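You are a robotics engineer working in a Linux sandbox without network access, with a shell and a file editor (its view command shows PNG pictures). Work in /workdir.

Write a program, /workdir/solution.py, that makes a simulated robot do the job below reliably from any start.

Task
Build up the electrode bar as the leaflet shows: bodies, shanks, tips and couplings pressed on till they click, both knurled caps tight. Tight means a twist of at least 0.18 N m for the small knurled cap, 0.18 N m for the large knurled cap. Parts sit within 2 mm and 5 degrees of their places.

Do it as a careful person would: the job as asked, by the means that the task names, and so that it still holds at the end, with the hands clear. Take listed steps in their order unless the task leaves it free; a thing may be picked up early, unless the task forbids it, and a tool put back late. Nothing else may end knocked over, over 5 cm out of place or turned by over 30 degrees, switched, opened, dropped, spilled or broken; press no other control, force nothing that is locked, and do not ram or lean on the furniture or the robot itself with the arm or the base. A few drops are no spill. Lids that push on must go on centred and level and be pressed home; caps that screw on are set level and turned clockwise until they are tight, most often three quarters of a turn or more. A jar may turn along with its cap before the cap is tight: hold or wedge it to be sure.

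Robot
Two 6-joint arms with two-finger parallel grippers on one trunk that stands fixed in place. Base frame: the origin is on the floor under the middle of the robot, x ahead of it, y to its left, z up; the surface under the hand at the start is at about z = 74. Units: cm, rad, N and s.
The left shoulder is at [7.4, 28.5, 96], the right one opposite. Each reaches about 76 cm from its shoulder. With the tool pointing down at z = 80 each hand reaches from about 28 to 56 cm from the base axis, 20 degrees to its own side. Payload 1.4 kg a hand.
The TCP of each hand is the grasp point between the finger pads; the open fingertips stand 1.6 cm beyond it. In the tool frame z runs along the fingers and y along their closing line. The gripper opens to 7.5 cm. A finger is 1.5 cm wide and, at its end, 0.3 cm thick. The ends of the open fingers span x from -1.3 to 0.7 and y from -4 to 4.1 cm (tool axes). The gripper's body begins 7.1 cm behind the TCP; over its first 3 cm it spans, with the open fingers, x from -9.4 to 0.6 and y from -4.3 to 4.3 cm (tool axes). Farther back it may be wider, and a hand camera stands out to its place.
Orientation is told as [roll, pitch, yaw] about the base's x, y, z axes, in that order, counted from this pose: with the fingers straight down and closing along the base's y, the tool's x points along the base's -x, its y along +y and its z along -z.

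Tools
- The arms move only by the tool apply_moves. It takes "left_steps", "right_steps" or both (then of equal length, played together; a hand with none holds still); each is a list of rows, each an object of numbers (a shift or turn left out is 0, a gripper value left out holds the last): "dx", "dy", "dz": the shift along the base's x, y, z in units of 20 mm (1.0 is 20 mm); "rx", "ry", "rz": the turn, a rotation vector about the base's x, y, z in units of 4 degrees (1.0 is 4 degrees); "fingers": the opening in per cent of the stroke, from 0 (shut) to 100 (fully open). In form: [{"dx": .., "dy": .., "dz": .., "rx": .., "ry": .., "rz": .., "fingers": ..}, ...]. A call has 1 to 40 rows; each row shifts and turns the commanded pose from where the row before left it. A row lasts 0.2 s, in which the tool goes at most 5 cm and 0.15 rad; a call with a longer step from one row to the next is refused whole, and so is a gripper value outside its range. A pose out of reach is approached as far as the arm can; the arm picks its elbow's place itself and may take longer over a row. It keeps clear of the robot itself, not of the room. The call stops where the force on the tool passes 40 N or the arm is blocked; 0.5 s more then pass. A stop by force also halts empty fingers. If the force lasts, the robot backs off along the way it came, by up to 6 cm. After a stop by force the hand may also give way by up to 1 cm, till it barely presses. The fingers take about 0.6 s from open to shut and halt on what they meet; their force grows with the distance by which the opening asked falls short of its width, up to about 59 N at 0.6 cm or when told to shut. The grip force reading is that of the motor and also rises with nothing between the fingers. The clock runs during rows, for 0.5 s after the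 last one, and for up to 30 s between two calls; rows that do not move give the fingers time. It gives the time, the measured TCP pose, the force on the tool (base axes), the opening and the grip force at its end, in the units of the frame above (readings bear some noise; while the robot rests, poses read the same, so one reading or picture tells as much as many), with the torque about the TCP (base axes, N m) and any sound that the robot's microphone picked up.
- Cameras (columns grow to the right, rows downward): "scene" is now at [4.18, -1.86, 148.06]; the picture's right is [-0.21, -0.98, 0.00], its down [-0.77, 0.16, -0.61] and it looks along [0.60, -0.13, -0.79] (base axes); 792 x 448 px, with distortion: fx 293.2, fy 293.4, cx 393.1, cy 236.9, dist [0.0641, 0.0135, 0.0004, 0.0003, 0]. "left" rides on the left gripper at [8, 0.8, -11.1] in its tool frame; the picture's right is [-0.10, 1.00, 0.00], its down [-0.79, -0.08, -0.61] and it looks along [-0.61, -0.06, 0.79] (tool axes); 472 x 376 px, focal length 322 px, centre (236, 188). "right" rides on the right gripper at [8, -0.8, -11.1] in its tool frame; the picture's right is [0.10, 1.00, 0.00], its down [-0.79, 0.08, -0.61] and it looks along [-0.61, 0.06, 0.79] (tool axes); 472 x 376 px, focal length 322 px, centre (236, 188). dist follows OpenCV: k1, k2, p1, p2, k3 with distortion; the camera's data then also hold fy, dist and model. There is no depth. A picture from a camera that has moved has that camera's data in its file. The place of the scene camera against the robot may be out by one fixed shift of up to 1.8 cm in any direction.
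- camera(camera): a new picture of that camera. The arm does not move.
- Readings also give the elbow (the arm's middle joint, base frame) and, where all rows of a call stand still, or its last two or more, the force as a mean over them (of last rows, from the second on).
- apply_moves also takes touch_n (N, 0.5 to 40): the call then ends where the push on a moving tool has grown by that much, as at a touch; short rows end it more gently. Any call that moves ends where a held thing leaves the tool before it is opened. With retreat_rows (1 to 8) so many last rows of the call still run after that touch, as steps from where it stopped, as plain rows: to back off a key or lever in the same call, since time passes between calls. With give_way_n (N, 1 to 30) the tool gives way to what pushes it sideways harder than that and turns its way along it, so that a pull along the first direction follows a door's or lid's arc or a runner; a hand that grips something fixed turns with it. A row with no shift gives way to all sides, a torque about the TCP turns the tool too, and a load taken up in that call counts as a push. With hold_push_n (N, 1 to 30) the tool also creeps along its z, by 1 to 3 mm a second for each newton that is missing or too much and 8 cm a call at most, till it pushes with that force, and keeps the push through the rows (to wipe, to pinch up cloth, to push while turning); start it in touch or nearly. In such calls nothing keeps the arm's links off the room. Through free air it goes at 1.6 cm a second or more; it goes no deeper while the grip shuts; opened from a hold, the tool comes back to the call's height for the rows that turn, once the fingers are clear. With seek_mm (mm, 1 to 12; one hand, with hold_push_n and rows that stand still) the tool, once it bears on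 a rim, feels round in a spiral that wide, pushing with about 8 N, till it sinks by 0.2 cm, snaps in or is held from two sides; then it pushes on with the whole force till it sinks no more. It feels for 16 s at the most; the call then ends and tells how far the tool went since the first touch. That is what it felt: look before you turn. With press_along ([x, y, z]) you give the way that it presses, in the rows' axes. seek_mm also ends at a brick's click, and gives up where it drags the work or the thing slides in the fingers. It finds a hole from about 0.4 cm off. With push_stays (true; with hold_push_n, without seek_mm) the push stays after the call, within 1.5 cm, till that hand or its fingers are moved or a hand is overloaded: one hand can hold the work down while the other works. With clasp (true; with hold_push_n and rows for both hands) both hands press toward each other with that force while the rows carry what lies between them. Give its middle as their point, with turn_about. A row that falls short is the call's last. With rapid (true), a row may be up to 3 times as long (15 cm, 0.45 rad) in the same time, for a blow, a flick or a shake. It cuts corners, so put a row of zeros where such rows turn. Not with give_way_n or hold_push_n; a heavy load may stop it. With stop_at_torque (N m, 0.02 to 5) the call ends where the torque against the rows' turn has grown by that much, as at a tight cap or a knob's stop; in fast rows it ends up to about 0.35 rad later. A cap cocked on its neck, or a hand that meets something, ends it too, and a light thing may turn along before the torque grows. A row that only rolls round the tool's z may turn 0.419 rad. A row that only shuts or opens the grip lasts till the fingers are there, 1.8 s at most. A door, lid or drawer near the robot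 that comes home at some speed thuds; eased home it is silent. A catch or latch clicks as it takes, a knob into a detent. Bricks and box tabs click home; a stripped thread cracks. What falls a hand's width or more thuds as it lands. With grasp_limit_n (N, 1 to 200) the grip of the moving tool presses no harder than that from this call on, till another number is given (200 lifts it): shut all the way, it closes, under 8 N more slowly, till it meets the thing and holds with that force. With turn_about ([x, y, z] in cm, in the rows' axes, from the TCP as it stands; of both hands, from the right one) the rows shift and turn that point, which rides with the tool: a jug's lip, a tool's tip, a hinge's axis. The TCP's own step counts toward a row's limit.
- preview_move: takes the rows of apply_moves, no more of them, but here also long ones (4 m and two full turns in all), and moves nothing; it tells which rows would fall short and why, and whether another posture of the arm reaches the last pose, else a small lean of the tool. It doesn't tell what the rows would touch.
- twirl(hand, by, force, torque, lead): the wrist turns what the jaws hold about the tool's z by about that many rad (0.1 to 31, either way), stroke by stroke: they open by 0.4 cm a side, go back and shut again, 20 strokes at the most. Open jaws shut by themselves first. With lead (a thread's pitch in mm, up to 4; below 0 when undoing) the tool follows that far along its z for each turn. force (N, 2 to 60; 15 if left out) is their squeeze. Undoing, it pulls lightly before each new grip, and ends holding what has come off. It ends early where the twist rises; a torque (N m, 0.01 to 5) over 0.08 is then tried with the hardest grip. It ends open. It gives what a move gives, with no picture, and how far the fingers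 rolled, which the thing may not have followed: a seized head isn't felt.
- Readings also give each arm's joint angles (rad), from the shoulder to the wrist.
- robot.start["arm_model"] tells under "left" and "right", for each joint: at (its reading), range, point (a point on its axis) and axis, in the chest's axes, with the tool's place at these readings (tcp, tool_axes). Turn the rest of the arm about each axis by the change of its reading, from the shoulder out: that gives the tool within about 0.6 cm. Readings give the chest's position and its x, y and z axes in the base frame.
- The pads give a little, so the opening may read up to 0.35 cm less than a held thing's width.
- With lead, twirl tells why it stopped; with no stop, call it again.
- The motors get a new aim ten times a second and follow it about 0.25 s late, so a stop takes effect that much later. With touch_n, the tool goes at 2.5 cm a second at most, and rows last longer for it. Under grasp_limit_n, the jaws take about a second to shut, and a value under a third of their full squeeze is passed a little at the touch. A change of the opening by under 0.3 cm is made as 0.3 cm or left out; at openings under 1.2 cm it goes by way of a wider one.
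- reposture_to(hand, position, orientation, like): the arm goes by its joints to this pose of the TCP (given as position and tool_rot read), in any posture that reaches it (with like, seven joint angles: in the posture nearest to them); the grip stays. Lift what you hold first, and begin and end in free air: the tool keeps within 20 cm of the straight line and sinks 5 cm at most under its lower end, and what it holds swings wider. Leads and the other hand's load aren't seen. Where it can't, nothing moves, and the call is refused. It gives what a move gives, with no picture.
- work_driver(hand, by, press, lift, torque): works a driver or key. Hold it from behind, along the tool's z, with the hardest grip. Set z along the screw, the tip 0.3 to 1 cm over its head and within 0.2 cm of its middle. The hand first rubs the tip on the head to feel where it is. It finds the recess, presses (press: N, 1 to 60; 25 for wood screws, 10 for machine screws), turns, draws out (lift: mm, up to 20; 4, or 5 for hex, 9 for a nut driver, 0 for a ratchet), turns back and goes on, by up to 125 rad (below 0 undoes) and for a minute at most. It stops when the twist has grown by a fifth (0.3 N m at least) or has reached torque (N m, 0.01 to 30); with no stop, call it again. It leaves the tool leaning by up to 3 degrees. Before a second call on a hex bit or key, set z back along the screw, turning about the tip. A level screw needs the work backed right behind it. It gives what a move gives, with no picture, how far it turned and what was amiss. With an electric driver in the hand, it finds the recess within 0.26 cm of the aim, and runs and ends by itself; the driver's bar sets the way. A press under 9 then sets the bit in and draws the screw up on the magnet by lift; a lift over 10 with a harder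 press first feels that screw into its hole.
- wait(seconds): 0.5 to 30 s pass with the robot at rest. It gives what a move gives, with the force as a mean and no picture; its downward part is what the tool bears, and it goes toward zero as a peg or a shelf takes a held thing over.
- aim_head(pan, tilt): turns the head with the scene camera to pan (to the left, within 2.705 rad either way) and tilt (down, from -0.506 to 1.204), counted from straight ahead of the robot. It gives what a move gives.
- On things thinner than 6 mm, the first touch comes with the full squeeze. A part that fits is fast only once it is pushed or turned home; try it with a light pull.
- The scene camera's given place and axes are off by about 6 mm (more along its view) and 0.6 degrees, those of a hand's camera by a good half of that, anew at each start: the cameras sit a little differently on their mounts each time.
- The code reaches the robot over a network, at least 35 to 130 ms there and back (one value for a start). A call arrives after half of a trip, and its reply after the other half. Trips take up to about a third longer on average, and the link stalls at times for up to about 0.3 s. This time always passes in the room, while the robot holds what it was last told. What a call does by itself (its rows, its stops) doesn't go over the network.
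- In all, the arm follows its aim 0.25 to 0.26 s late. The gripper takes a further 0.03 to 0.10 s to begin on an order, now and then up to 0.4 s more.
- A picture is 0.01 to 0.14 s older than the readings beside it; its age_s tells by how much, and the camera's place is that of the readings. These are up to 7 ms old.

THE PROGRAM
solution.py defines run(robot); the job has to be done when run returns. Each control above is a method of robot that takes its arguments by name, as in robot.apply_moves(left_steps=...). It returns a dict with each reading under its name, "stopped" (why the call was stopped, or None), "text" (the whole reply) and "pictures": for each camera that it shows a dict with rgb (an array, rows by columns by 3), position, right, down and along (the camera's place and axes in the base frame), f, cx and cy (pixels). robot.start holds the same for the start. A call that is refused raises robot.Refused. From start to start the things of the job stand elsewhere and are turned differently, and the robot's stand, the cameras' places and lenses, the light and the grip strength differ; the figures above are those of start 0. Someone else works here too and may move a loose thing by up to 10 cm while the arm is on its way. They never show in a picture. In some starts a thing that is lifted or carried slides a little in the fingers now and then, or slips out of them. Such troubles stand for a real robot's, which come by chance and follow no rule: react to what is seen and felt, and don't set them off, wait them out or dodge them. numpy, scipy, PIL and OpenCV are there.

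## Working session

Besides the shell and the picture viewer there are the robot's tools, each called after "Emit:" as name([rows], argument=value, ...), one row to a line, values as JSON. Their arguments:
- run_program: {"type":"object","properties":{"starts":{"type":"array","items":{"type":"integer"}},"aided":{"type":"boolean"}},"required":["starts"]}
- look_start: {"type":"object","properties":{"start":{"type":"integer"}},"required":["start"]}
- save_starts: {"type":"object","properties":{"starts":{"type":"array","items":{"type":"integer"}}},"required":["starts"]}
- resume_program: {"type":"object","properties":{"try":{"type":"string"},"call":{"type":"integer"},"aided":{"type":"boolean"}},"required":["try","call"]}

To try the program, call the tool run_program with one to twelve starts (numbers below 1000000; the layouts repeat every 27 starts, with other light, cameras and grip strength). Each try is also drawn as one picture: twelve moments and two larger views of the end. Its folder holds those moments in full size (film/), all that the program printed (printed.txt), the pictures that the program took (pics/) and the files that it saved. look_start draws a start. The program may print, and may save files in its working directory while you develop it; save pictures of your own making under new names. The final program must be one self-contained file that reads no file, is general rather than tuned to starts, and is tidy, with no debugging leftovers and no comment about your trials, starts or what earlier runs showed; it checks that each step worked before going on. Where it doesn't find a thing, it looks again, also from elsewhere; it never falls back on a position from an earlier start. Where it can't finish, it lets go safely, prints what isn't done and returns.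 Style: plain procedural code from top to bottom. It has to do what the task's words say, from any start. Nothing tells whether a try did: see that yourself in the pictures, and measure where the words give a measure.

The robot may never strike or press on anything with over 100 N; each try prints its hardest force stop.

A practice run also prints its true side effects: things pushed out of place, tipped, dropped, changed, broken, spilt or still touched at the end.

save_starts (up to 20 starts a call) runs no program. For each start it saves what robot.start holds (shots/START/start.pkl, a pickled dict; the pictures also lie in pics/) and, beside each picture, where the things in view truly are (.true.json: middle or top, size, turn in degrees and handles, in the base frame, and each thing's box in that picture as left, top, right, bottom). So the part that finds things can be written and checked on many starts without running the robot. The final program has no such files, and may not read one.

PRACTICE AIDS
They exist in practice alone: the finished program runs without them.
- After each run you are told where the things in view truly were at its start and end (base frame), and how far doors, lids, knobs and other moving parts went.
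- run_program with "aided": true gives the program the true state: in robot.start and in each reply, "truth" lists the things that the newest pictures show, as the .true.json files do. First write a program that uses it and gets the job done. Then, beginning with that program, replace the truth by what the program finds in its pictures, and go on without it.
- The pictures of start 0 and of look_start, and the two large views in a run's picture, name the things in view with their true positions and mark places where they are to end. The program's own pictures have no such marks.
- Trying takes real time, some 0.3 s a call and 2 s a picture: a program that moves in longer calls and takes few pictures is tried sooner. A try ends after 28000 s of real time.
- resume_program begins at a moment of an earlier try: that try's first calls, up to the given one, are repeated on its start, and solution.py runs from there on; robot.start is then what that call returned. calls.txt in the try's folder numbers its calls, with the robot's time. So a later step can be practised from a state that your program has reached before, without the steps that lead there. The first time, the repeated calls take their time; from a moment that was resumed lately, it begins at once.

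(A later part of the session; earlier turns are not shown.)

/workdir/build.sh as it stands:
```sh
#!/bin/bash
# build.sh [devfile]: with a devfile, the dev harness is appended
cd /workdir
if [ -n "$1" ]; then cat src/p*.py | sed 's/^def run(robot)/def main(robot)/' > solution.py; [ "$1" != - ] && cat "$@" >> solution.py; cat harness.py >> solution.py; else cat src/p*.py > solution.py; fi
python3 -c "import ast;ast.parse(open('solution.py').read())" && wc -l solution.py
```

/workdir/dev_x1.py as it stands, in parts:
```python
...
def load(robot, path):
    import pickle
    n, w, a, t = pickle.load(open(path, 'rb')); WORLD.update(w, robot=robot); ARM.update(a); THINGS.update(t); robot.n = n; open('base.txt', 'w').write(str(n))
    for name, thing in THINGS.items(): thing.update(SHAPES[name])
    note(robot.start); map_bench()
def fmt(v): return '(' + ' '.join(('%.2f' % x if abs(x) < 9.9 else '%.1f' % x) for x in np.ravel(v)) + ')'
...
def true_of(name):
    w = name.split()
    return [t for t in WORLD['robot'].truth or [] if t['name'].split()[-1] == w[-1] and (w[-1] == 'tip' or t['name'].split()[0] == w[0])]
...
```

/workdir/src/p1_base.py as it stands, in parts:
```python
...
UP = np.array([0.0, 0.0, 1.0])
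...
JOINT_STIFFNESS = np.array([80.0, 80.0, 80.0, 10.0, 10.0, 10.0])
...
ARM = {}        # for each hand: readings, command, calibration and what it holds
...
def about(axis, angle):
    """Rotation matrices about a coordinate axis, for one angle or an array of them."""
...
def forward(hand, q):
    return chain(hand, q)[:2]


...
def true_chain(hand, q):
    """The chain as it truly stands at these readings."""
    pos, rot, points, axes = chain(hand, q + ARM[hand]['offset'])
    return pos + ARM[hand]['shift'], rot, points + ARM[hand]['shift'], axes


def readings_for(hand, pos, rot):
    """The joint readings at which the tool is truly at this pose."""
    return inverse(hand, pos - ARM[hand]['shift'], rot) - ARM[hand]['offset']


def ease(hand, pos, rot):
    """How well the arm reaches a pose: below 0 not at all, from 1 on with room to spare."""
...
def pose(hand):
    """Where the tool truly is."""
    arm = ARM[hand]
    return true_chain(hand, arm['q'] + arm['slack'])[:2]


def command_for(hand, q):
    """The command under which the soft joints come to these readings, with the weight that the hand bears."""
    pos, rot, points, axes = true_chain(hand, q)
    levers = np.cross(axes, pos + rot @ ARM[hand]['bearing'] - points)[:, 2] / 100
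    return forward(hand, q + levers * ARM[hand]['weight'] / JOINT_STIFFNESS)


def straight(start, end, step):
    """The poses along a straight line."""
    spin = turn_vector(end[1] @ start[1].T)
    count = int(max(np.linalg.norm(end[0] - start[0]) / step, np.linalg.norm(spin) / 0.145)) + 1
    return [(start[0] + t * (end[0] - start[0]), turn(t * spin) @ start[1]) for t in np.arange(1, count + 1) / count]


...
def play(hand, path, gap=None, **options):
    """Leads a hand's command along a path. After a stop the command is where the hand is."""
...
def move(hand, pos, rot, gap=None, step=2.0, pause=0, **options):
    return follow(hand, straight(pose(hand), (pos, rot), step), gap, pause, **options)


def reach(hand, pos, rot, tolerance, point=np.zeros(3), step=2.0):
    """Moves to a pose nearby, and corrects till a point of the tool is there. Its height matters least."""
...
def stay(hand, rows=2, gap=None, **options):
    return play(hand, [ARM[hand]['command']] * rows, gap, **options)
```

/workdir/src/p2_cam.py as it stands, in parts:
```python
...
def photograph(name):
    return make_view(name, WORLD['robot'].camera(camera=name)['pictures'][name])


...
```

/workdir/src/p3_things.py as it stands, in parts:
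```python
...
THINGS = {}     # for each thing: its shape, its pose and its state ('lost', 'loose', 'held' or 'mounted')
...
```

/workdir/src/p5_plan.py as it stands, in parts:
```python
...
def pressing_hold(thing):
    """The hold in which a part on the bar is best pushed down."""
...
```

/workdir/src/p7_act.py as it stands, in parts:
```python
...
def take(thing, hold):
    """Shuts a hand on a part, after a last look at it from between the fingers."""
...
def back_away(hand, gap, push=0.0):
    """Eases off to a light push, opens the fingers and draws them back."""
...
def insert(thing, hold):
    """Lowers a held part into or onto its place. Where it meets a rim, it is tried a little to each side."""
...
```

```bash
cd /workdir; cat runs/017_start4/out.txt | cut -c1-260
```

```text
  #163 shut 2.48 err (-0.05 -0.02 0.07) 0.2deg gap 2.52
[47.96  2.07 80.37] [48.26  1.97 77.63]
ramp 10 (0, 0, 0) (0.90 -0.40 13.3) (-0.08 -0.04 0.00) [48.0, 2.2, 78.9]/0/-159 [76.7, 81.1] 
ramp 16 (0, 0, 0) (0.60 0.30 18.2) (-0.12 -0.05 -0.02) [48.0, 2.2, 78.9]/0/-159 [76.7, 81.1] 
ramp 21 (0, 0, 0) (-0.10 0.10 23.6) (-0.08 -0.07 -0.06) [48.0, 2.2, 78.9]/0/-159 [76.7, 81.1] 
twist 21 (0, 0, -10) (-0.90 -1.60 23.1) (0.03 -0.13 0.09) [48.0, 2.2, 78.9]/0/-168 [76.7, 81.1] 
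twist 21 (0, 0, -20) (-0.10 0.10 23.2) (-0.03 -0.03 0.12) [48.0, 2.2, 78.9]/0/-177 [76.7, 81.1] 
twist 21 (0, 0, -26) (-1.00 -1.50 23.3) (-0.02 -0.13 0.07) [48.0, 2.2, 78.9]/0/177 [76.7, 81.1] 
twist 21 (0, 0, -32) (-1.00 1.20 22.7) (-0.06 0.07 0.11) [48.0, 2.2, 78.9]/0/171 [76.7, 81.1] 
twist 21 (0, 0, -38) (0.70 -0.40 23.2) (-0.11 0.05 0.12) [48.0, 2.2, 78.9]/0/165 [76.7, 81.1] 
twist 21 (0, 0, -45) (-0.20 0.00 22.3) (-0.09 0.13 0.09) [48.0, 2.1, 78.9]/0/157 [76.7, 81.1] 
twist 21 (0, 0, -52) (0.30 -0.20 23.4) (-0.05 0.15 0.16) [48.0, 2.2, 78.9]/0/151 [76.7, 81.1] 
twist 21 (0, 0, -60) (0.70 -0.30 23.1) (0.01 0.19 0.08) [48.0, 2.2, 78.9]/0/143 [76.7, 81.1] 
twist 21 (0, 0, -30) (-0.70 0.40 22.7) (-0.06 0.12 -0.16) [48.0, 2.2, 78.9]/1/170 [76.7, 81.2] 
twist 21 (0, 0, 0) (0.90 0.30 22.8) (-0.09 0.02 -0.13) [48.0, 2.2, 78.9]/1/-161 [76.7, 81.2] 
ease 2 (0, 0, 0) (1.20 -0.50 4.80) (0.04 0.06 -0.03) [48.0, 2.2, 78.9]/2/-160 [76.7, 81.2] 
hold 15 (-5.20 2.30 13.6) (-0.09 0.03 -0.02) [48.0, 2.2, 78.9]/1/-160 [76.7, 81.2] 
hold 22 (-5.30 4.10 21.3) (-0.09 0.05 0.00) [48.0, 2.2, 78.9]/1/-160 [76.7, 81.1] 
hold 30 (-6.00 5.90 28.9) (-0.06 0.03 -0.03) [48.0, 2.2, 78.9]/0/-160 [76.7, 81.1] 
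real 30 cpu 1
```

```bash
cd /workdir; python3 - <<'E'
import pickle, numpy as np
for f,rng in (('runs/014_start1/log.pkl',range(128,139)),('runs/012_start1/log.pkl',range(110,150))):
    recs=[]
    with open(f,'rb') as h:
        while True:
            try: recs.append(pickle.load(h))
            except Exception: break
    for i in rng:
        if i>=len(recs): break
        n,k,r=recs[i]
        hand='left' if 'left_steps' in k else 'right'
        t=[(t['centre'],t['yaw'],t['tilt'],t['foot_top_z']) for t in (r.get('truth') or []) if 'small electrode body' in t['name']]
        print(i,n,r.get('heard'),hand,r.get(hand+'_force'),r.get(hand+'_finger_gap'),t)
E
ls runs/017_start4 runs/017_start4/film | head -40
```

```text
128 apply_moves None right [-8.7, -3.8, 0.9] 3.81 [([48.0, -7.8, 78.9], 170.0, 0, [76.7, 81.1])]
129 apply_moves None right [1.5, 1.7, -1.5] 3.81 [([48.0, -7.8, 78.9], 170.0, 0, [76.7, 81.1])]
130 apply_moves None right [1.2, 0.3, 0.5] 3.81 [([48.0, -7.8, 78.9], 170.0, 0, [76.7, 81.1])]
131 apply_moves None right [1.8, 1.7, -0.4] 2.52 [([48.0, -7.8, 78.9], 170.0, 0, [76.7, 81.1])]
132 apply_moves None right [1.4, 0.8, 9.9] 2.52 [([48.0, -7.8, 78.9], 170.0, 0, [76.7, 81.1])]
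133 apply_moves None right [0.5, 0.9, 14.9] 2.52 [([48.0, -7.8, 78.9], 170.0, 0, [76.7, 81.1])]
134 apply_moves snap right [2.3, 1.6, 18.7] 2.52 [([48.0, -7.8, 78.8], 170.0, 0, [76.6, 81.0])]
135 apply_moves None right [-0.4, 0.6, 1.2] 2.52 [([48.0, -7.8, 78.8], 170.0, 0, [76.6, 81.0])]
136 apply_moves None right [0.6, -0.4, 1.7] 3.71 [([48.0, -7.8, 78.8], 170.0, 0, [76.6, 81.0])]
137 apply_moves None right [-4.6, -2.6, -1.4] 3.71 [([48.0, -7.8, 78.8], 170.0, 0, [76.6, 81.0])]
138 camera None right None None [([48.0, -7.8, 78.8], 170.0, 0, [76.6, 81.0])]
110 apply_moves None left [-0.1, 0.0, -0.7] 2.52 [([47.8, -7.7, 81.0], 170.0, 1, [78.8, 83.2])]
111 apply_moves None left [1.7, -2.6, -0.8] 2.52 [([47.8, -7.7, 80.9], 170.0, 1, [78.7, 83.2])]
112 apply_moves None left [-1.7, 0.4, 0.8] 2.52 [([48.0, -7.8, 79.2], 170.0, 1, [76.9, 81.4])]
113 apply_moves None left [-2.2, 4.3, 2.8] 2.52 [([48.0, -7.8, 78.9], 170.0, 1, [76.7, 81.2])]
114 apply_moves None left [0.7, -1.5, 1.0] 2.52 [([48.0, -7.8, 78.9], 170.0, 1, [76.7, 81.2])]
115 apply_moves None left [0.7, -0.8, 0.3] 3.81 [([48.0, -7.8, 78.9], 170.0, 0, [76.7, 81.1])]
116 apply_moves None left [1.9, -1.8, -0.7] 3.81 [([48.0, -7.8, 78.9], 170.0, 0, [76.7, 81.1])]
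117 camera None right None None [([48.0, -7.8, 78.9], 170.0, 0, [76.7, 81.1])]
118 apply_moves None left [1.9, 1.7, 2.1] 3.81 [([48.0, -7.8, 78.9], 165.0, 0, [76.7, 81.1])]
119 apply_moves None right [-2.6, -1.7, 0.0] 3.81 [([48.0, -7.8, 78.9], 165.0, 0, [76.7, 81.1])]
120 apply_moves None right [1.3, 0.2, -0.7] 3.81 [([48.0, -7.8, 78.9], 165.0, 0, [76.7, 81.1])]
121 camera None right None None [([48.0, -7.8, 78.9], 165.0, 0, [76.7, 81.1])]
122 apply_moves None right [-2.5, -1.2, -0.1] 3.81 [([48.0, -7.8, 78.9], 165.0, 0, [76.7, 81.1])]
123 apply_moves None right [7.2, 4.3, 1.7] 3.81 [([48.0, -7.8, 78.9], 165.0, 0, [76.7, 81.1])]
124 apply_moves None right [9.3, 3.9, 0.7] 2.55 [([48.0, -7.8, 78.9], 165.0, 1, [76.7, 81.2])]
125 apply_moves None right [-1.3, -0.2, 8.0] 2.55 [([48.0, -7.8, 78.9], 165.0, 1, [76.7, 81.1])]
126 apply_moves None right [-1.9, -1.0, 11.8] 2.55 [([48.0, -7.8, 78.9], 165.0, 1, [76.7, 81.1])]
127 apply_moves None right [-3.1, -0.3, 17.6] 2.55 [([48.0, -7.8, 78.9], 165.0, 1, [76.7, 81.1])]
128 apply_moves None right [-0.7, -0.3, 21.5] 2.55 [([48.0, -7.8, 78.9], 165.0, 1, [76.7, 81.1])]
129 apply_moves None right [-1.4, 0.7, 24.8] 2.55 [([48.0, -7.8, 78.9], 165.0, 1, [76.7, 81.1])]
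130 apply_moves None right [0.4, 0.2, 29.2] 2.55 [([48.0, -7.8, 78.9], 165.0, 1, [76.7, 81.1])]
131 apply_moves None right [2.3, 1.4, 0.6] 2.55 [([48.0, -7.8, 79.0], 165.0, 1, [76.7, 81.2])]
132 apply_moves None right [1.2, 0.5, 2.9] 2.55 [([48.0, -7.8, 78.9], 165.0, 1, [76.7, 81.2])]
133 apply_moves None right [5.8, 3.0, 5.1] 2.55 [([48.0, -7.8, 78.9], 165.0, 1, [76.7, 81.1])]
134 apply_moves None right [0.2, -0.7, 3.5] 3.64 [([48.0, -7.8, 78.9], 165.0, 0, [76.7, 81.1])]
135 apply_moves None right [2.4, 1.2, -0.7] 3.64 [([48.0, -7.8, 78.9], 165.0, 0, [76.7, 81.1])]
136 camera None right None None [([48.0, -7.8, 78.9], 165.0, 0, [76.7, 81.1])]
runs/017_start4:
base.txt
calls.txt
film
film.png
log.pkl
out.txt
pics
printed.txt
solution.py

runs/017_start4/film:
00_249s.png
01_249s.png
02_263s.png
03_263s.png
04_263s.png
05_263s.png
06_279s.png
07_279s.png
08_279s.png
09_279s.png
10_294s.png
11_294s.png
```

View /workdir/runs/017_start4/film.png

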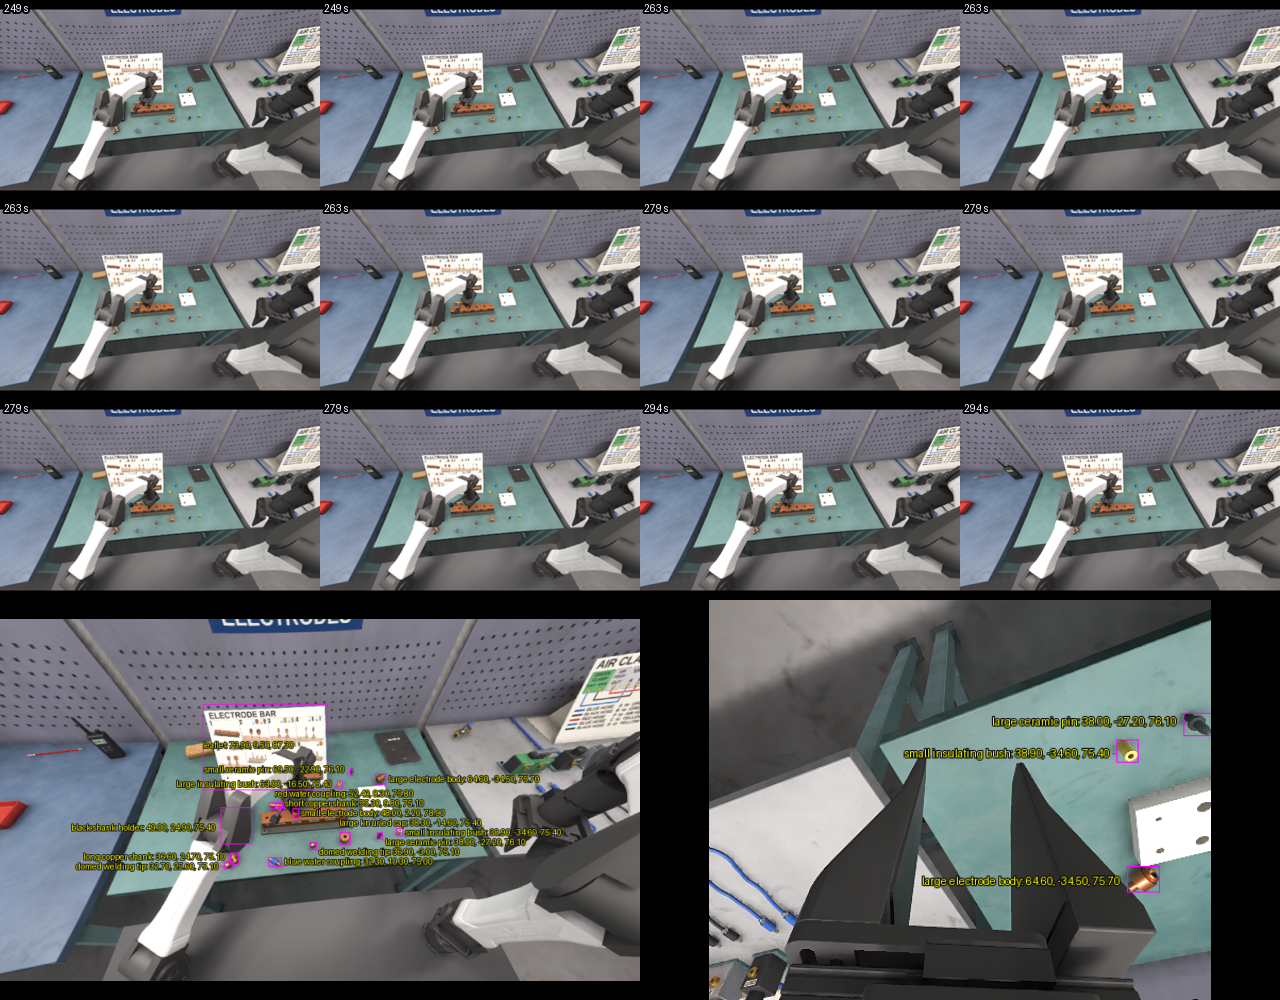

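```bash
cd /workdir; cat > tmp/seq.py <<'E'
import pickle, numpy as np, sys
def seq(f,rng,name):
    recs=[]
    with open(f,'rb') as h:
        while True:
            try: recs.append(pickle.load(h))
            except Exception: break
    print(f)
    for i in rng:
        if i>=len(recs): break
        n,k,r=recs[i]
        if n=='camera': continue
        hand='left' if 'left_steps' in k else 'right'
        t=[(t['centre'],t['yaw'],t['tilt'],t['foot_top_z']) for t in (r.get('truth') or []) if name in t['name']]
        print(i,r['time'],r.get('heard') or '',hand[0],r.get(hand+'_force'),r.get(hand+'_moment'),r.get(hand+'_finger_gap'),r.get(hand+'_position'),*t, (r.get('stopped') or '')[:30])
if __name__=='__main__':
    seq('runs/012_start3/log.pkl',range(120,134),'small electrode body')
    seq('runs/013_start1/log.pkl',range(6,13),'small electrode body')
    seq('runs/013_start1/log.pkl',range(78,89),'large electrode body')
    seq('runs/011_start1/log.pkl',range(52,64),'large electrode body')
E
python3 tmp/seq.py
```

```text
runs/012_start3/log.pkl
120 197.6  r [6.1, 3.8, -0.3] [-0.05, 0.07, -0.01] 3.8 [47.98, -8.17, 79.91] ([48.0, -7.8, 78.9], -176.0, 0, [76.7, 81.1]) 
121 198.6  r [8.2, 3.9, 0.2] [0.0, 0.08, 0.02] 2.52 [47.94, -8.13, 79.92] ([48.0, -7.8, 78.9], -176.0, 0, [76.7, 81.1]) 
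122 200.9  r [2.1, 0.5, 7.7] [0.06, -0.05, 0.0] 2.52 [47.86, -8.21, 79.8] ([48.0, -7.8, 78.9], -176.0, 0, [76.7, 81.1]) 
123 203.1  r [-2.5, -1.5, 14.3] [0.04, -0.11, -0.03] 2.52 [47.88, -8.29, 79.72] ([48.0, -7.8, 78.9], -176.0, 0, [76.7, 81.1]) 
124 205.1  r [-1.9, -1.2, 16.9] [0.25, -0.01, 0.0] 2.52 [47.78, -8.24, 79.65] ([48.0, -7.8, 78.8], -176.0, 0, [76.6, 81.0]) 
125 206.8  r [0.0, -0.4, 21.7] [0.15, -0.07, -0.03] 2.52 [47.76, -8.27, 79.61] ([48.0, -7.8, 78.8], -176.0, 0, [76.6, 81.0]) 
126 208.6  r [-0.7, -1.0, 25.5] [0.11, -0.15, -0.06] 2.52 [47.63, -8.35, 79.48] ([48.0, -7.8, 78.8], -176.0, 0, [76.6, 81.0]) 
127 210.4  r [-0.1, -0.3, 28.8] [0.23, -0.19, -0.01] 2.52 [47.47, -8.46, 79.16] ([48.0, -7.8, 78.8], -176.0, 0, [76.6, 81.0]) 
128 211.9  r [4.9, 2.6, 1.4] [-0.04, 0.05, -0.01] 2.52 [47.87, -8.22, 79.8] ([48.0, -7.8, 78.8], -176.0, 1, [76.6, 81.0]) stopped in row 6 (right hand):
129 212.7  r [4.7, 2.2, 2.4] [0.1, -0.05, 0.0] 2.52 [47.89, -8.2, 79.8] ([48.0, -7.8, 78.8], -176.0, 0, [76.6, 81.0]) 
130 213.7  r [2.1, 1.7, 2.9] [-0.02, -0.01, 0.01] 2.52 [47.87, -8.22, 79.77] ([48.0, -7.8, 78.8], -176.0, 0, [76.6, 81.0]) 
131 214.7 snap r [3.4, 0.9, 2.6] [0.0, 0.04, 0.02] 3.72 [47.87, -8.03, 79.79] ([48.0, -7.8, 78.8], -176.0, 0, [76.6, 81.0]) 
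132 216.0  r [7.8, 3.2, -3.2] [0.06, -0.06, 0.05] 3.72 [46.67, -8.47, 82.32] ([48.0, -7.8, 78.8], -176.0, 0, [76.6, 81.0]) 
runs/013_start1/log.pkl
6 201.7  r [-7.3, -3.5, 0.5] [0.05, -0.03, -0.07] 3.81 [47.92, -8.63, 79.85] ([48.0, -7.8, 78.9], 168.0, 0, [76.7, 81.1]) 
7 202.7  r [-2.6, -0.9, 0.3] [-0.01, -0.04, -0.01] 3.81 [48.18, -8.33, 80.08] ([48.0, -7.8, 78.9], 168.0, 0, [76.7, 81.1]) 
8 203.7  r [0.1, -0.8, 1.1] [0.03, 0.05, -0.03] 2.52 [48.07, -8.27, 80.11] ([48.0, -7.8, 78.9], 169.0, 1, [76.7, 81.1]) 
9 206.7  r [-1.0, -0.3, 9.8] [0.03, -0.08, 0.02] 2.52 [48.01, -8.34, 79.95] ([48.0, -7.8, 78.9], 169.0, 1, [76.7, 81.1]) 
10 209.3 snap r [1.2, 0.7, 13.9] [0.01, -0.28, -0.02] 2.52 [47.93, -8.39, 79.8] ([48.0, -7.8, 78.8], 169.0, 0, [76.6, 81.0]) 
11 211.1  r [-6.0, -3.0, -2.1] [0.09, -0.08, 0.0] 2.52 [48.05, -8.27, 80.0] ([48.0, -7.8, 78.8], 169.0, 0, [76.6, 81.0]) 
12 212.0  r [-3.3, -2.0, -0.5] [0.03, -0.06, -0.02] 2.52 [48.05, -8.29, 79.99] ([48.0, -7.8, 78.8], 169.0, 0, [76.6, 81.0]) 
runs/013_start1/log.pkl
78 295.2  r [4.9, 0.5, -0.1] [0.04, 0.11, 0.02] 4.58 [47.85, -14.65, 79.92] ([48.0, -14.2, 78.9], 166.0, 0, [76.7, 81.1]) 
79 296.3  r [-7.5, -2.5, -0.2] [0.0, -0.05, -0.06] 4.58 [48.02, -14.82, 79.87] ([48.0, -14.2, 78.9], 166.0, 0, [76.7, 81.1]) 
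80 297.8  r [0.7, -0.3, -0.2] [-0.04, -0.01, -0.01] 3.36 [48.07, -14.81, 79.9] ([48.0, -14.2, 78.9], 166.0, 0, [76.7, 81.1]) 
81 300.8  r [0.0, 0.8, 8.6] [0.0, -0.09, 0.03] 3.36 [47.96, -14.81, 79.78] ([48.0, -14.2, 78.9], 166.0, 0, [76.7, 81.1]) 
82 303.2  r [2.6, 1.0, 16.2] [0.05, -0.13, 0.05] 3.36 [47.89, -14.75, 79.7] ([48.0, -14.2, 78.9], 166.0, 0, [76.7, 81.1]) 
83 305.4  r [-2.1, 0.3, 17.9] [-0.12, -0.4, 0.01] 3.36 [47.93, -14.86, 79.62] ([48.0, -14.2, 78.8], 166.0, 0, [76.6, 81.0]) 
84 307.6 snap r [1.3, 0.5, 22.5] [-0.07, -0.11, -0.02] 3.36 [47.8, -14.87, 79.52] ([48.0, -14.2, 78.8], 166.0, 0, [76.6, 81.0]) 
85 309.8 pop r [-0.8, 0.4, 0.2] [-0.05, 0.03, -0.03] 3.36 [48.05, -14.72, 79.79] ([48.0, -14.2, 78.8], 166.0, 0, [76.6, 81.0]) 
86 310.8  r [-0.3, 0.4, 0.7] [-0.01, 0.02, 0.0] 3.36 [48.05, -14.69, 79.79] ([48.0, -14.2, 78.8], 166.0, 0, [76.6, 81.0]) 
87 311.8 snap r [-2.2, -0.3, 0.4] [-0.01, 0.01, 0.0] 4.44 [48.11, -14.67, 79.88] ([48.0, -14.2, 78.8], 166.0, 0, [76.6, 81.0]) 
88 313.2  r [1.4, 0.9, -0.8] [0.03, -0.05, -0.04] 4.44 [48.1, -15.43, 83.32] ([48.0, -14.2, 78.8], 166.0, 0, [76.6, 81.0]) 
runs/011_start1/log.pkl
52 196.1  l [1.8, -0.9, 6.0] [0.31, 0.12, 0.05] 3.29 [47.6, -14.61, 81.95] ([48.0, -14.2, 78.9], 179.0, 1, [76.7, 81.1]) 
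54 197.8  l [-4.9, 5.7, 10.2] [0.31, 0.09, 0.05] 3.29 [47.53, -14.68, 81.8] ([48.0, -14.2, 78.9], 178.0, 1, [76.7, 81.1]) 
56 199.4  l [-5.0, 6.7, 13.7] [0.36, 0.14, 0.01] 3.29 [47.51, -14.71, 81.65] ([48.0, -14.2, 78.9], 178.0, 1, [76.7, 81.1]) 
58 201.1  l [-10.2, 12.5, 19.6] [0.45, 0.25, 0.02] 3.29 [47.55, -14.72, 81.47] ([48.1, -14.2, 78.9], 178.0, 2, [76.6, 81.2]) 
60 202.8 snap l [-13.3, 17.8, 23.8] [0.31, -0.29, 0.1] 3.29 [47.5, -14.75, 81.22] ([48.0, -14.2, 78.8], 178.0, 1, [76.6, 81.0]) 
62 204.1  l [-13.1, 16.9, 22.4] [0.35, -0.2, 0.12] 3.29 [47.5, -14.75, 81.22] ([48.0, -14.2, 78.8], 178.0, 1, [76.6, 81.0]) 
63 204.9  l [9.6, -6.9, 0.3] [0.02, 0.18, -0.11] 4.51 [47.87, -15.2, 81.03] ([48.0, -14.2, 78.8], 178.0, 0, [76.6, 81.0]) stopped in row 1 (left hand): 
```

```bash
cd /workdir; python3 - <<'E'
import sys; sys.path.insert(0,'tmp')
from seq import seq
seq('runs/014_start4/log.pkl',range(107,126),'small electrode body')
seq('runs/014_start1/log.pkl',range(116,130),'small electrode body')
seq('runs/013_start1/log.pkl',range(0,7),'small electrode body')
E
cat runs/013_start1/base.txt
```

```text
runs/014_start4/log.pkl
108 178.0  r [-0.4, 0.2, 2.1] [-0.09, 0.06, -0.09] 2.52 [47.2, 1.68, 81.45] ([47.7, 1.9, 80.9], -159.0, 1, [78.6, 83.1]) 
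109 179.0  r [-1.9, -1.5, 0.4] [0.02, 0.02, 0.03] 2.52 [47.26, 1.89, 81.49] ([47.8, 2.0, 80.8], -159.0, 1, [78.6, 83.0]) 
110 181.4  r [-0.6, 0.7, 0.0] [0.03, 0.06, 0.03] 2.52 [47.41, 2.07, 79.7] ([48.0, 2.2, 79.1], -159.0, 1, [76.8, 81.3]) 
111 182.8  r [-2.0, -0.8, 3.8] [0.04, 0.19, 0.02] 2.52 [47.51, 2.03, 79.5] ([48.0, 2.2, 78.9], -159.0, 1, [76.7, 81.2]) 
112 183.9  r [-1.1, 0.1, 0.6] [0.0, 0.03, -0.02] 2.52 [47.5, 2.05, 79.55] ([48.0, 2.2, 78.9], -159.0, 1, [76.7, 81.2]) 
113 184.9  r [-1.0, 1.3, 1.0] [0.01, -0.01, 0.0] 3.81 [47.5, 2.05, 79.54] ([48.0, 2.2, 78.9], -159.0, 0, [76.7, 81.1]) 
114 186.3  r [2.1, 2.1, -1.2] [0.02, 0.0, 0.06] 3.81 [44.45, 2.12, 81.61] ([48.0, 2.2, 78.9], -159.0, 0, [76.7, 81.1]) 
116 191.4  r [0.3, -0.2, -1.4] [-0.03, 0.03, -0.01] 3.81 [20.59, -47.74, 99.58] ([48.0, 2.2, 78.9], -159.0, 0, [76.7, 81.1]) 
117 195.8  l [-5.7, 3.9, 0.7] [0.0, -0.01, -0.02] 3.81 [47.1, 2.74, 83.45] ([48.0, 2.2, 78.9], -159.0, 0, [76.7, 81.1]) 
118 196.8  l [-0.2, -0.7, -0.6] [-0.04, -0.02, 0.01] 3.81 [47.22, 2.85, 83.54] ([48.0, 2.2, 78.9], -159.0, 0, [76.7, 81.1]) 
120 198.4  l [-8.9, 3.9, -0.2] [-0.01, 0.03, 0.06] 3.81 [47.66, 2.87, 81.24] ([48.0, 2.2, 78.9], -159.0, 0, [76.7, 81.1]) 
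121 199.6  l [-1.4, 0.0, 1.6] [-0.11, -0.04, 0.01] 3.81 [47.73, 2.6, 79.96] ([48.0, 2.2, 78.9], -159.0, 0, [76.7, 81.1]) 
122 200.6  l [-2.4, 0.7, 1.6] [-0.04, 0.03, 0.04] 2.52 [47.71, 2.52, 79.94] ([48.0, 2.2, 78.9], -159.0, 0, [76.7, 81.1]) 
123 203.2  l [1.4, -1.2, 9.3] [0.05, 0.02, 0.0] 2.52 [47.7, 2.61, 79.8] ([48.0, 2.2, 78.9], -159.0, 0, [76.7, 81.1]) 
124 205.2  l [-1.9, 1.0, 13.4] [-0.01, -0.07, -0.01] 2.52 [47.64, 2.63, 79.73] ([48.0, 2.2, 78.9], -159.0, 0, [76.7, 81.1]) 
125 207.2  l [0.2, -0.7, 18.3] [0.0, -0.09, 0.01] 2.52 [47.61, 2.64, 79.67] ([48.0, 2.2, 78.9], -159.0, 0, [76.7, 81.1]) 
runs/014_start1/log.pkl
116 181.1  r [-1.0, -1.2, -2.0] [0.02, -0.01, 0.09] 2.48 [47.79, -8.17, 81.06] ([48.0, -7.9, 80.9], 169.0, 1, [78.7, 83.1]) 
117 182.0  r [-3.3, -3.0, 0.1] [0.05, -0.04, -0.01] 2.48 [47.64, -8.17, 80.9] ([47.9, -7.8, 80.8], 170.0, 1, [78.6, 83.0]) 
118 184.4  r [-1.0, -0.1, -0.2] [-0.09, 0.01, -0.06] 2.48 [47.78, -8.17, 79.15] ([48.0, -7.8, 79.0], 170.0, 1, [76.8, 81.3]) 
119 185.6  r [-3.3, -0.9, 4.5] [0.0, 0.17, 0.02] 2.48 [47.77, -8.14, 78.97] ([48.0, -7.8, 78.9], 170.0, 1, [76.7, 81.2]) 
120 186.6  r [1.9, 1.2, 0.7] [-0.02, 0.08, 0.03] 2.48 [47.73, -8.12, 79.0] ([48.0, -7.8, 78.9], 170.0, 1, [76.7, 81.2]) 
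121 187.6  r [1.3, 1.0, -1.9] [-0.05, 0.02, -0.04] 3.81 [47.69, -8.13, 78.99] ([48.0, -7.8, 78.9], 170.0, 0, [76.7, 81.1]) 
122 189.0  r [2.1, 0.8, -1.9] [0.02, -0.04, 0.07] 3.81 [44.93, -8.18, 81.02] ([48.0, -7.8, 78.9], 170.0, 0, [76.7, 81.1]) 
124 192.3  r [-6.5, -2.8, -2.3] [-0.01, -0.1, -0.04] 3.81 [47.03, -8.6, 83.47] ([48.0, -7.8, 78.9], 170.0, 0, [76.7, 81.1]) 
125 193.3  r [-2.6, -0.9, 0.3] [-0.02, 0.01, 0.0] 3.81 [47.23, -8.52, 83.49] ([48.0, -7.8, 78.9], 170.0, 0, [76.7, 81.1]) 
127 194.6  r [-0.1, -0.8, 1.0] [0.02, 0.03, -0.01] 3.81 [47.44, -8.26, 81.49] ([48.0, -7.8, 78.9], 170.0, 0, [76.7, 81.1]) 
128 195.9  r [-8.7, -3.8, 0.9] [0.02, -0.04, -0.04] 3.81 [47.74, -8.32, 79.9] ([48.0, -7.8, 78.9], 170.0, 0, [76.7, 81.1]) 
129 196.9  r [1.5, 1.7, -1.5] [0.01, 0.04, 0.01] 3.81 [48.09, -8.11, 80.28] ([48.0, -7.8, 78.9], 170.0, 0, [76.7, 81.1]) 
runs/013_start1/log.pkl
0 188.3  r [1.5, 0.2, -0.6] [0.0, -0.04, 0.0] 0.0 [20.59, -46.91, 99.36] ([48.0, -7.8, 78.9], 170.0, 0, [76.7, 81.1]) 
1 194.2  l [1.2, 1.2, 1.5] [0.03, 0.03, 0.05] 3.81 [19.52, 49.24, 99.88] ([48.0, -7.8, 78.9], 168.0, 0, [76.7, 81.1]) 
2 198.2  r [0.3, 0.6, 0.9] [-0.05, -0.02, -0.03] 3.81 [48.09, -9.12, 83.52] ([48.0, -7.8, 78.9], 168.0, 0, [76.7, 81.1]) 
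3 199.2  r [-2.3, -1.5, -1.1] [-0.01, -0.05, 0.04] 3.81 [47.95, -9.02, 83.31] ([48.0, -7.8, 78.9], 168.0, 0, [76.7, 81.1]) 
5 200.5  r [0.2, -0.2, 1.5] [0.0, 0.0, -0.01] 3.81 [47.89, -8.61, 81.24] ([48.0, -7.8, 78.9], 168.0, 0, [76.7, 81.1]) 
6 201.7  r [-7.3, -3.5, 0.5] [0.05, -0.03, -0.07] 3.81 [47.92, -8.63, 79.85] ([48.0, -7.8, 78.9], 168.0, 0, [76.7, 81.1]) 
117
```

```bash
cd /workdir; cat > dev_m.py <<'E'
def main(robot):
    load(robot, '/workdir/runs/014_start4/state_small_body_set.pkl')
    thing = THINGS['small body']; hold = pressing_hold(thing)
    take(thing, hold); hand = hold['hand']; arm = ARM[hand]; photograph(hand)
    pos0, rot0 = pose(hand); axis = thing['pos'] + 1.0 * UP; print(pos0, axis)
    def T(): t = true_of('small body')[0]; return f"{t['centre']}/{t['tilt']}/{t['yaw']:.0f} {t['foot_top_z']}"
    def go(force, dz, tag):
        arm['weight'] = -force
        c = command_for(hand, readings_for(hand, pos0 + dz * UP, rot0))
        r = play(hand, [c2 for c2 in straight(arm['command'], c, .7)] + [c] * 2)
        print(tag, force, dz, fmt(arm['force']), fmt(r[hand + '_moment']), fmt(pose(hand)[0] - pos0), T(), r.get('heard') or '')
        return true_of('small body')[0]['foot_top_z'][0]
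    for target in (76.95, 77.5):
        for dz in np.arange(0.3, 4, .3):
            if go(-1, dz, 'lift') > target: break
        go(0, -0.3, 'down')
        for f in (10, 16, 22):
            if go(f, 0, 'press') < 76.65: return
    back_away(hand, 3.8, 0)
    for gap in (1.35,):
        stay(hand, 1, gap)
        p = pos0 + np.array([0, 0, 2.3])
        reach(hand, p + .5 * UP, rot0, .1); move(hand, p - .8 * UP, rot0, step=.3, pause=2); pos0, rot0 = pose(hand); print(pos0, arm['gap'])
        for f in (5, 10, 16, 22, 27):
            if go(f, 0, 'tips') < 76.65: return
E
./build.sh dev_x1.py dev_m.py
```

```text
1762 solution.py
```

Emit:
resume_program(try="014_start4", call=153, aided=true)

```text
start 4: the program ran to its end; ended at 307 s after 42 calls; force stops 0; side effects: el body small is still touched; picture: runs/018_start4/film.png
truly, at the start (base frame, cm): long water tube middle [43.0, 27.6, 78.5], turned -89.0 degrees; small insulating bush middle [38.9, -34.6, 75.4], turned -122.0 degrees; small ceramic pin middle [69.5, -22.9, 76.1], turned 94.0 degrees; large insulating bush middle [63.0, -16.5, 75.4], turned -33.0 degrees; large ceramic pin middle [38.0, -27.2, 76.1], turned -10.0 degrees; long copper shank middle [36.6, 24.7, 75.1], turned 28.0 degrees; domed welding tip middle [32.7, 25.6, 75.1], turned 13.0 degrees; short copper shank middle [55.3, 9.8, 75.1], turned -98.0 degrees; domed welding tip middle [36.9, -3.0, 75.1], turned 135.0 degrees; small electrode body middle [45.9, -40.5, 75.3], turned -56.0 degrees; small knurled cap middle [58.7, 4.9, 75.4], turned 150.0 degrees; large electrode body middle [64.6, -34.5, 75.7], turned -54.0 degrees; large knurled cap middle [38.3, -14.6, 75.4], turned -143.0 degrees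; blue water coupling middle [32.3, 10.3, 75.0], turned -125.0 degrees; red water coupling middle [52.4, 8.3, 75.8], turned -35.0 degrees; black shank holder middle [49.0, 24.9, 75.4], turned -89.0 degrees
truly, at the end (base frame, cm): small insulating bush middle [38.9, -34.6, 75.4], turned -122.0 degrees; small ceramic pin middle [69.5, -22.9, 76.1], turned 94.0 degrees; large insulating bush middle [63.0, -16.5, 75.4], turned -33.0 degrees; large ceramic pin middle [38.0, -27.2, 76.1], turned -10.0 degrees; long copper shank middle [36.6, 24.7, 75.1], turned 28.0 degrees; domed welding tip middle [32.7, 25.6, 75.1], turned 13.0 degrees; short copper shank middle [55.3, 9.8, 75.1], turned -98.0 degrees; domed welding tip middle [36.9, -3.0, 75.1], turned 135.0 degrees; small electrode body middle [48.0, 2.2, 78.9], turned -153.0 degrees; small knurled cap middle [58.7, 4.9, 75.4], turned 150.0 degrees; large electrode body middle [64.6, -34.5, 75.7], turned -54.0 degrees; large knurled cap middle [38.3, -14.6, 75.4], turned -143.0 degrees; blue water coupling middle [32.3, 10.3, 75.0], turned -125.0 degrees; red water coupling middle [52.4, 8.3, 75.8], turned -35.0 degrees; black shank holder middle [49.0, 24.9, 75.4], turned -89.0 degrees; leaflet middle [73.9, 9.5, 87.3], turned -90.0 degrees
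```

```bash
cd /workdir; cat runs/018_start4/out.txt | cut -c1-260
```

```text
  #163 shut 2.48 err (-0.05 -0.02 0.07) 0.2deg gap 2.52
[47.96  2.07 80.37] [48.26  1.97 77.63]
lift -1 0.3 (-0.40 1.00 1.10) (-0.01 0.05 0.00) (-0.01 0.01 0.01) [48.0, 2.2, 78.9]/0/-159 [76.7, 81.1] 
lift -1 0.6 (-3.90 2.30 -0.70) (-0.04 -0.02 -0.01) (-0.02 0.01 0.02) [48.0, 2.2, 78.9]/0/-159 [76.7, 81.1] 
lift -1 0.8999999999999999 (-3.00 3.00 -0.80) (-0.06 -0.05 -0.01) (0.00 -0.00 0.15) [48.0, 2.2, 79.1]/0/-159 [76.8, 81.3] 
lift -1 1.2 (-4.00 1.90 -1.00) (-0.01 -0.05 0.00) (-0.02 0.02 0.34) [48.0, 2.2, 79.3]/0/-159 [77.0, 81.5] 
down 0 -0.3 (3.20 -1.70 5.20) (-0.07 0.04 -0.01) (-0.00 0.01 -0.04) [48.0, 2.2, 78.9]/0/-159 [76.7, 81.1] 
press 10 0 (-7.40 5.40 11.9) (-0.16 -0.17 -0.03) (-0.08 0.05 -0.19) [48.0, 2.2, 78.9]/0/-159 [76.7, 81.1] 
press 16 0 (-2.20 2.30 17.8) (-0.13 -0.08 -0.02) (-0.13 0.07 -0.27) [48.0, 2.2, 78.9]/0/-159 [76.7, 81.1] 
press 22 0 (-1.30 -0.10 24.1) (-0.03 -0.11 0.00) (-0.25 0.13 -0.50) [48.0, 2.2, 78.9]/0/-159 [76.7, 81.1] 
lift -1 0.3 (1.50 -1.00 0.60) (-0.03 -0.04 -0.01) (-0.03 -0.04 0.01) [48.0, 2.2, 78.9]/0/-159 [76.7, 81.1] 
lift -1 0.6 (-2.30 1.20 -0.10) (-0.06 0.00 0.02) (-0.03 -0.03 0.03) [48.0, 2.2, 78.9]/0/-159 [76.7, 81.1] 
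lift -1 0.8999999999999999 (0.20 -0.10 -1.50) (0.02 -0.01 0.02) (-0.03 -0.01 0.04) [48.0, 2.2, 78.9]/0/-159 [76.7, 81.1] 
lift -1 1.2 (-2.40 1.00 -1.70) (-0.05 -0.03 0.02) (-0.03 0.03 0.20) [48.0, 2.2, 79.1]/0/-159 [76.9, 81.3] 
lift -1 1.5 (-2.10 1.30 -1.50) (-0.05 -0.07 -0.05) (-0.03 0.03 0.57) [48.0, 2.2, 79.5]/0/-159 [77.3, 81.7] 
lift -1 1.8 (-2.30 0.50 -2.20) (-0.06 -0.03 0.02) (-0.03 0.03 0.75) [48.0, 2.2, 79.6]/0/-159 [77.4, 81.8] 
lift -1 2.0999999999999996 (-0.20 -0.20 -1.50) (-0.06 -0.03 0.02) (-0.02 0.02 0.93) [48.0, 2.2, 79.8]/0/-159 [77.6, 82.0] 
down 0 -0.3 (-1.20 0.50 4.10) (-0.08 -0.01 0.01) (0.01 0.02 -0.04) [48.0, 2.2, 78.9]/0/-159 [76.7, 81.1] 
press 10 0 (1.40 -0.30 12.5) (-0.07 0.05 -0.02) (-0.08 0.07 -0.16) [48.0, 2.2, 78.9]/0/-159 [76.7, 81.1] 
press 16 0 (0.80 -0.70 18.2) (-0.12 -0.05 -0.06) (-0.13 0.10 -0.28) [48.0, 2.2, 78.9]/0/-159 [76.7, 81.1] 
press 22 0 (-0.30 0.60 24.3) (-0.03 -0.14 0.00) (-0.26 0.18 -0.48) [48.0, 2.2, 78.9]/0/-159 [76.7, 81.1] 
[46.89  2.69 82.63] 1.33
tips 5 0 (1.50 -1.70 8.20) (-0.05 -0.13 0.03) (-0.42 0.27 -0.45) [48.0, 2.2, 78.9]/1/-153 [76.7, 81.1] 
tips 10 0 (1.50 -0.30 11.5) (-0.08 -0.30 0.01) (-0.52 0.34 -0.57) [48.0, 2.2, 78.9]/2/-153 [76.6, 81.1] 
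real 37 cpu 1
```

```bash
cd /workdir; cat >> dev_x1.py <<'E'
def force_command(hand, q, F, point, M=np.zeros(3)):
    pos, rot, points, axes = true_chain(hand, q)
    tau = np.cross(axes, point - points) @ np.asarray(F, float) / 100 + axes @ M
    return forward(hand, q + tau / JOINT_STIFFNESS)
E
cat > dev_m.py <<'E'
def main(robot):
    load(robot, '/workdir/runs/014_start4/state_small_body_set.pkl')
    thing = THINGS['small body']; hold = pressing_hold(thing)
    take(thing, hold); hand = hold['hand']; arm = ARM[hand]; photograph(hand)
    pos0, rot0 = pose(hand); foot = thing['pos']; print(pos0, foot)
    def T(): t = true_of('small body')[0]; return f"{t['centre']}/{t['tilt']}/{t['yaw']:.0f} {t['foot_top_z']}"
    def go(F, a, tag):
        tw = about(2, np.radians(a))
        c = force_command(hand, readings_for(hand, foot + tw @ (pos0 - foot), tw @ rot0), F, foot)
        r = play(hand, [c2 for c2 in straight(arm['command'], c, .7)] + [c] * 2)
        print(tag, F, a, fmt(arm['force']), fmt(r[hand + '_moment']), fmt(pose(hand)[0] - pos0), T(), r.get('heard') or '')
        return true_of('small body')[0]['centre'][2] < 78.85
    go((0, 0, -10), 0, 'p')
    for x, y in ((8, 0), (-8, 0), (0, 8), (0, -8), (6, 6), (-6, -6), (6, -6), (-6, 6), (0, 0)):
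        for a in (8, -8):
            if go((x, y, -21), a, 'side'): return
    go((0, 0, -15), 0, 'p')
    for d in (6, 9):
        c = arm['command']; down = force_command(hand, readings_for(hand, pos0, rot0), (0, 0, -15 - d * 3), foot)
        r = play(hand, [down, down, c, c], rapid=True); print('blow', d, T(), r.get('heard'))
E
./build.sh dev_x1.py dev_m.py
```

```text
1761 solution.py
```

Emit:
resume_program(try="014_start4", call=153, aided=true)

```text
start 4: the program ran to its end; ended at 316 s after 34 calls; force stops 0; side effects: el body small is still touched; picture: runs/019_start4/film.png
truly, at the start (base frame, cm): long water tube middle [43.0, 27.6, 78.5], turned -89.0 degrees; small insulating bush middle [38.9, -34.6, 75.4], turned -122.0 degrees; small ceramic pin middle [69.5, -22.9, 76.1], turned 94.0 degrees; large insulating bush middle [63.0, -16.5, 75.4], turned -33.0 degrees; large ceramic pin middle [38.0, -27.2, 76.1], turned -10.0 degrees; long copper shank middle [36.6, 24.7, 75.1], turned 28.0 degrees; domed welding tip middle [32.7, 25.6, 75.1], turned 13.0 degrees; short copper shank middle [55.3, 9.8, 75.1], turned -98.0 degrees; domed welding tip middle [36.9, -3.0, 75.1], turned 135.0 degrees; small electrode body middle [45.9, -40.5, 75.3], turned -56.0 degrees; small knurled cap middle [58.7, 4.9, 75.4], turned 150.0 degrees; large electrode body middle [64.6, -34.5, 75.7], turned -54.0 degrees; large knurled cap middle [38.3, -14.6, 75.4], turned -143.0 degrees; blue water coupling middle [32.3, 10.3, 75.0], turned -125.0 degrees; red water coupling middle [52.4, 8.3, 75.8], turned -35.0 degrees; black shank holder middle [49.0, 24.9, 75.4], turned -89.0 degrees
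truly, at the end (base frame, cm): small insulating bush middle [38.9, -34.6, 75.4], turned -122.0 degrees; small ceramic pin middle [69.5, -22.9, 76.1], turned 94.0 degrees; large insulating bush middle [63.0, -16.5, 75.4], turned -33.0 degrees; large ceramic pin middle [38.0, -27.2, 76.1], turned -10.0 degrees; long copper shank middle [36.6, 24.7, 75.1], turned 28.0 degrees; domed welding tip middle [32.7, 25.6, 75.1], turned 13.0 degrees; short copper shank middle [55.3, 9.8, 75.1], turned -98.0 degrees; domed welding tip middle [36.9, -3.0, 75.1], turned 135.0 degrees; small electrode body middle [48.0, 2.2, 78.9], turned -161.0 degrees; small knurled cap middle [58.7, 4.9, 75.4], turned 150.0 degrees; large electrode body middle [64.6, -34.5, 75.7], turned -54.0 degrees; large knurled cap middle [38.3, -14.6, 75.4], turned -143.0 degrees; blue water coupling middle [32.3, 10.3, 75.0], turned -125.0 degrees; red water coupling middle [52.4, 8.3, 75.8], turned -35.0 degrees; black shank holder middle [49.0, 24.9, 75.4], turned -89.0 degrees; leaflet middle [73.9, 9.5, 87.3], turned -90.0 degrees
```

```bash
cd /workdir; cat runs/019_start4/out.txt | cut -c1-260
```

```text
  #164 shut 2.48 err (-0.02 0.00 0.02) 0.2deg gap 2.52
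[47.99  2.09 80.37] [48.26  1.97 76.63]
p (0, 0, -10) 0 (-2.60 1.40 12.1) (-0.06 -0.06 -0.01) (-0.11 0.04 -0.20) [48.0, 2.2, 78.9]/0/-159 [76.7, 81.1] 
side (8, 0, -21) 8 (-8.30 1.90 22.0) (-0.18 0.06 -0.15) (0.11 0.07 -0.37) [48.0, 2.2, 78.9]/0/-152 [76.7, 81.1] 
side (8, 0, -21) -8 (-5.70 -1.30 22.7) (-0.07 0.13 0.08) (0.28 0.28 -0.34) [48.0, 2.2, 78.9]/1/-166 [76.7, 81.1] 
side (-8, 0, -21) 8 (7.40 -0.20 24.2) (0.19 -0.31 -0.16) (-0.83 0.23 -0.56) [48.0, 2.2, 78.9]/1/-153 [76.7, 81.1] 
side (-8, 0, -21) -8 (7.80 -0.80 24.2) (0.22 -0.36 0.15) (-0.76 0.26 -0.57) [48.0, 2.2, 78.9]/1/-166 [76.7, 81.1] 
side (0, 8, -21) 8 (-1.70 -6.60 23.2) (-0.39 -0.13 -0.16) (-0.39 0.62 -0.59) [48.0, 2.2, 78.9]/1/-153 [76.7, 81.1] 
side (0, 8, -21) -8 (-0.20 -7.20 23.9) (-0.30 -0.01 0.14) (-0.18 0.85 -0.56) [48.0, 2.2, 78.9]/1/-166 [76.7, 81.1] 
side (0, -8, -21) 8 (0.40 6.90 23.5) (0.12 -0.16 -0.18) (-0.36 -0.37 -0.33) [48.0, 2.2, 78.9]/0/-153 [76.7, 81.1] 
side (0, -8, -21) -8 (0.70 6.50 23.2) (0.29 -0.14 0.12) (-0.31 -0.31 -0.30) [48.0, 2.2, 78.9]/0/-166 [76.7, 81.1] 
side (6, 6, -21) 8 (-6.80 -3.30 22.8) (-0.49 0.07 -0.18) (0.10 0.33 -0.40) [48.0, 2.2, 78.9]/0/-153 [76.7, 81.1] 
side (6, 6, -21) -8 (-4.00 -6.40 23.8) (-0.23 0.09 0.17) (0.26 0.57 -0.38) [48.0, 2.2, 78.9]/0/-166 [76.7, 81.1] 
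side (-6, -6, -21) 8 (5.90 5.40 23.7) (0.15 -0.32 -0.21) (-0.72 -0.14 -0.50) [48.0, 2.2, 78.9]/0/-154 [76.7, 81.1] 
side (-6, -6, -21) -8 (6.20 5.10 23.4) (0.17 -0.28 0.13) (-0.69 -0.10 -0.48) [48.0, 2.2, 78.9]/0/-166 [76.7, 81.1] 
side (6, -6, -21) 8 (-3.00 4.20 23.7) (0.23 0.01 -0.19) (-0.21 -0.47 -0.30) [48.0, 2.2, 78.9]/0/-154 [76.7, 81.1] 
side (6, -6, -21) -8 (-3.80 4.30 23.5) (0.12 -0.02 0.18) (-0.02 -0.22 -0.34) [48.0, 2.2, 78.9]/1/-167 [76.7, 81.1] 
side (-6, 6, -21) 8 (4.70 -5.30 23.4) (-0.31 -0.17 -0.18) (-0.62 0.56 -0.59) [48.0, 2.2, 78.9]/1/-154 [76.7, 81.1] 
side (-6, 6, -21) -8 (2.80 -4.60 24.2) (-0.18 -0.25 0.13) (-0.43 0.80 -0.57) [48.0, 2.2, 78.9]/1/-167 [76.7, 81.1] 
side (0, 0, -21) 8 (-2.40 0.80 23.8) (-0.03 -0.10 -0.16) (-0.23 0.10 -0.39) [48.0, 2.2, 78.9]/1/-154 [76.7, 81.1] 
side (0, 0, -21) -8 (1.20 -0.80 23.5) (0.08 -0.11 0.15) (-0.24 0.32 -0.50) [48.0, 2.2, 78.9]/1/-167 [76.7, 81.1] 
p (0, 0, -15) 0 (-1.40 1.70 16.9) (-0.06 0.07 -0.16) (-0.18 0.10 -0.29) [48.0, 2.2, 78.9]/1/-162 [76.7, 81.1] 
   !! #186 t=313.9 apply_moves {'rapid': True} ['stopped in row 4 (left hand): the arm was blocked (hand on something outside); the commanded pose is now the measured one']
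blow 6 [48.0, 2.2, 79.0]/0/-161 [76.7, 81.2] None
   !! #187 t=315.6 apply_moves {'rapid': True} ['stopped in row 6 (left hand): the arm was blocked (hand on something outside); the commanded pose is now the measured one']
blow 9 [48.0, 2.2, 78.9]/1/-161 [76.7, 81.2] None
real 51 cpu 1
```

```bash
cd /workdir; cat > dev_m.py <<'E'
def main(robot):
    load(robot, '/workdir/runs/014_start4/state_small_body_set.pkl'); robot.n = 115
    for a in ARM.values(): a['command'] = a['read']
    thing = THINGS['small body']; hold = pressing_hold(thing)
    take(thing, hold); hand = hold['hand']; arm = ARM[hand]; photograph(hand)
    pos0, rot0 = pose(hand); foot = thing['pos']; print(pos0, foot)
    def T(): t = true_of('small body')[0]; return f"{t['centre']}/{t['tilt']}/{t['yaw']:.0f} {t['foot_top_z']}"
    def go(F, a, tag):
        tw = about(2, np.radians(a))
        c = force_command(hand, readings_for(hand, foot + tw @ (pos0 - foot), tw @ rot0), F, foot)
        r = play(hand, [c2 for c2 in straight(arm['command'], c, .7)] + [c] * 2)
        print(tag, F, a, fmt(arm['force']), fmt(r[hand + '_moment']), fmt(pose(hand)[0] - pos0), T(), r.get('heard') or '')
        return true_of('small body')[0]['centre'][2] < 78.85
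    go((0, 0, -1), -24, 'turn')
    for f in (10, 16, 21, 25):
        if go((0, 0, -f), -24, 'p'): return
    for a in (0, 20, 40, 60, 80, 100, 120, -24, -60, -80, -100, -120, -140):
        if ease(hand, foot + about(2, np.radians(a)) @ (pos0 - foot), about(2, np.radians(a)) @ rot0) > 0:
            for b in np.linspace(0, 1, 1):
                if go((0, 0, -20), a, 'sweep'): return
E
./build.sh dev_x1.py dev_m.py
```

```text
1761 solution.py
```

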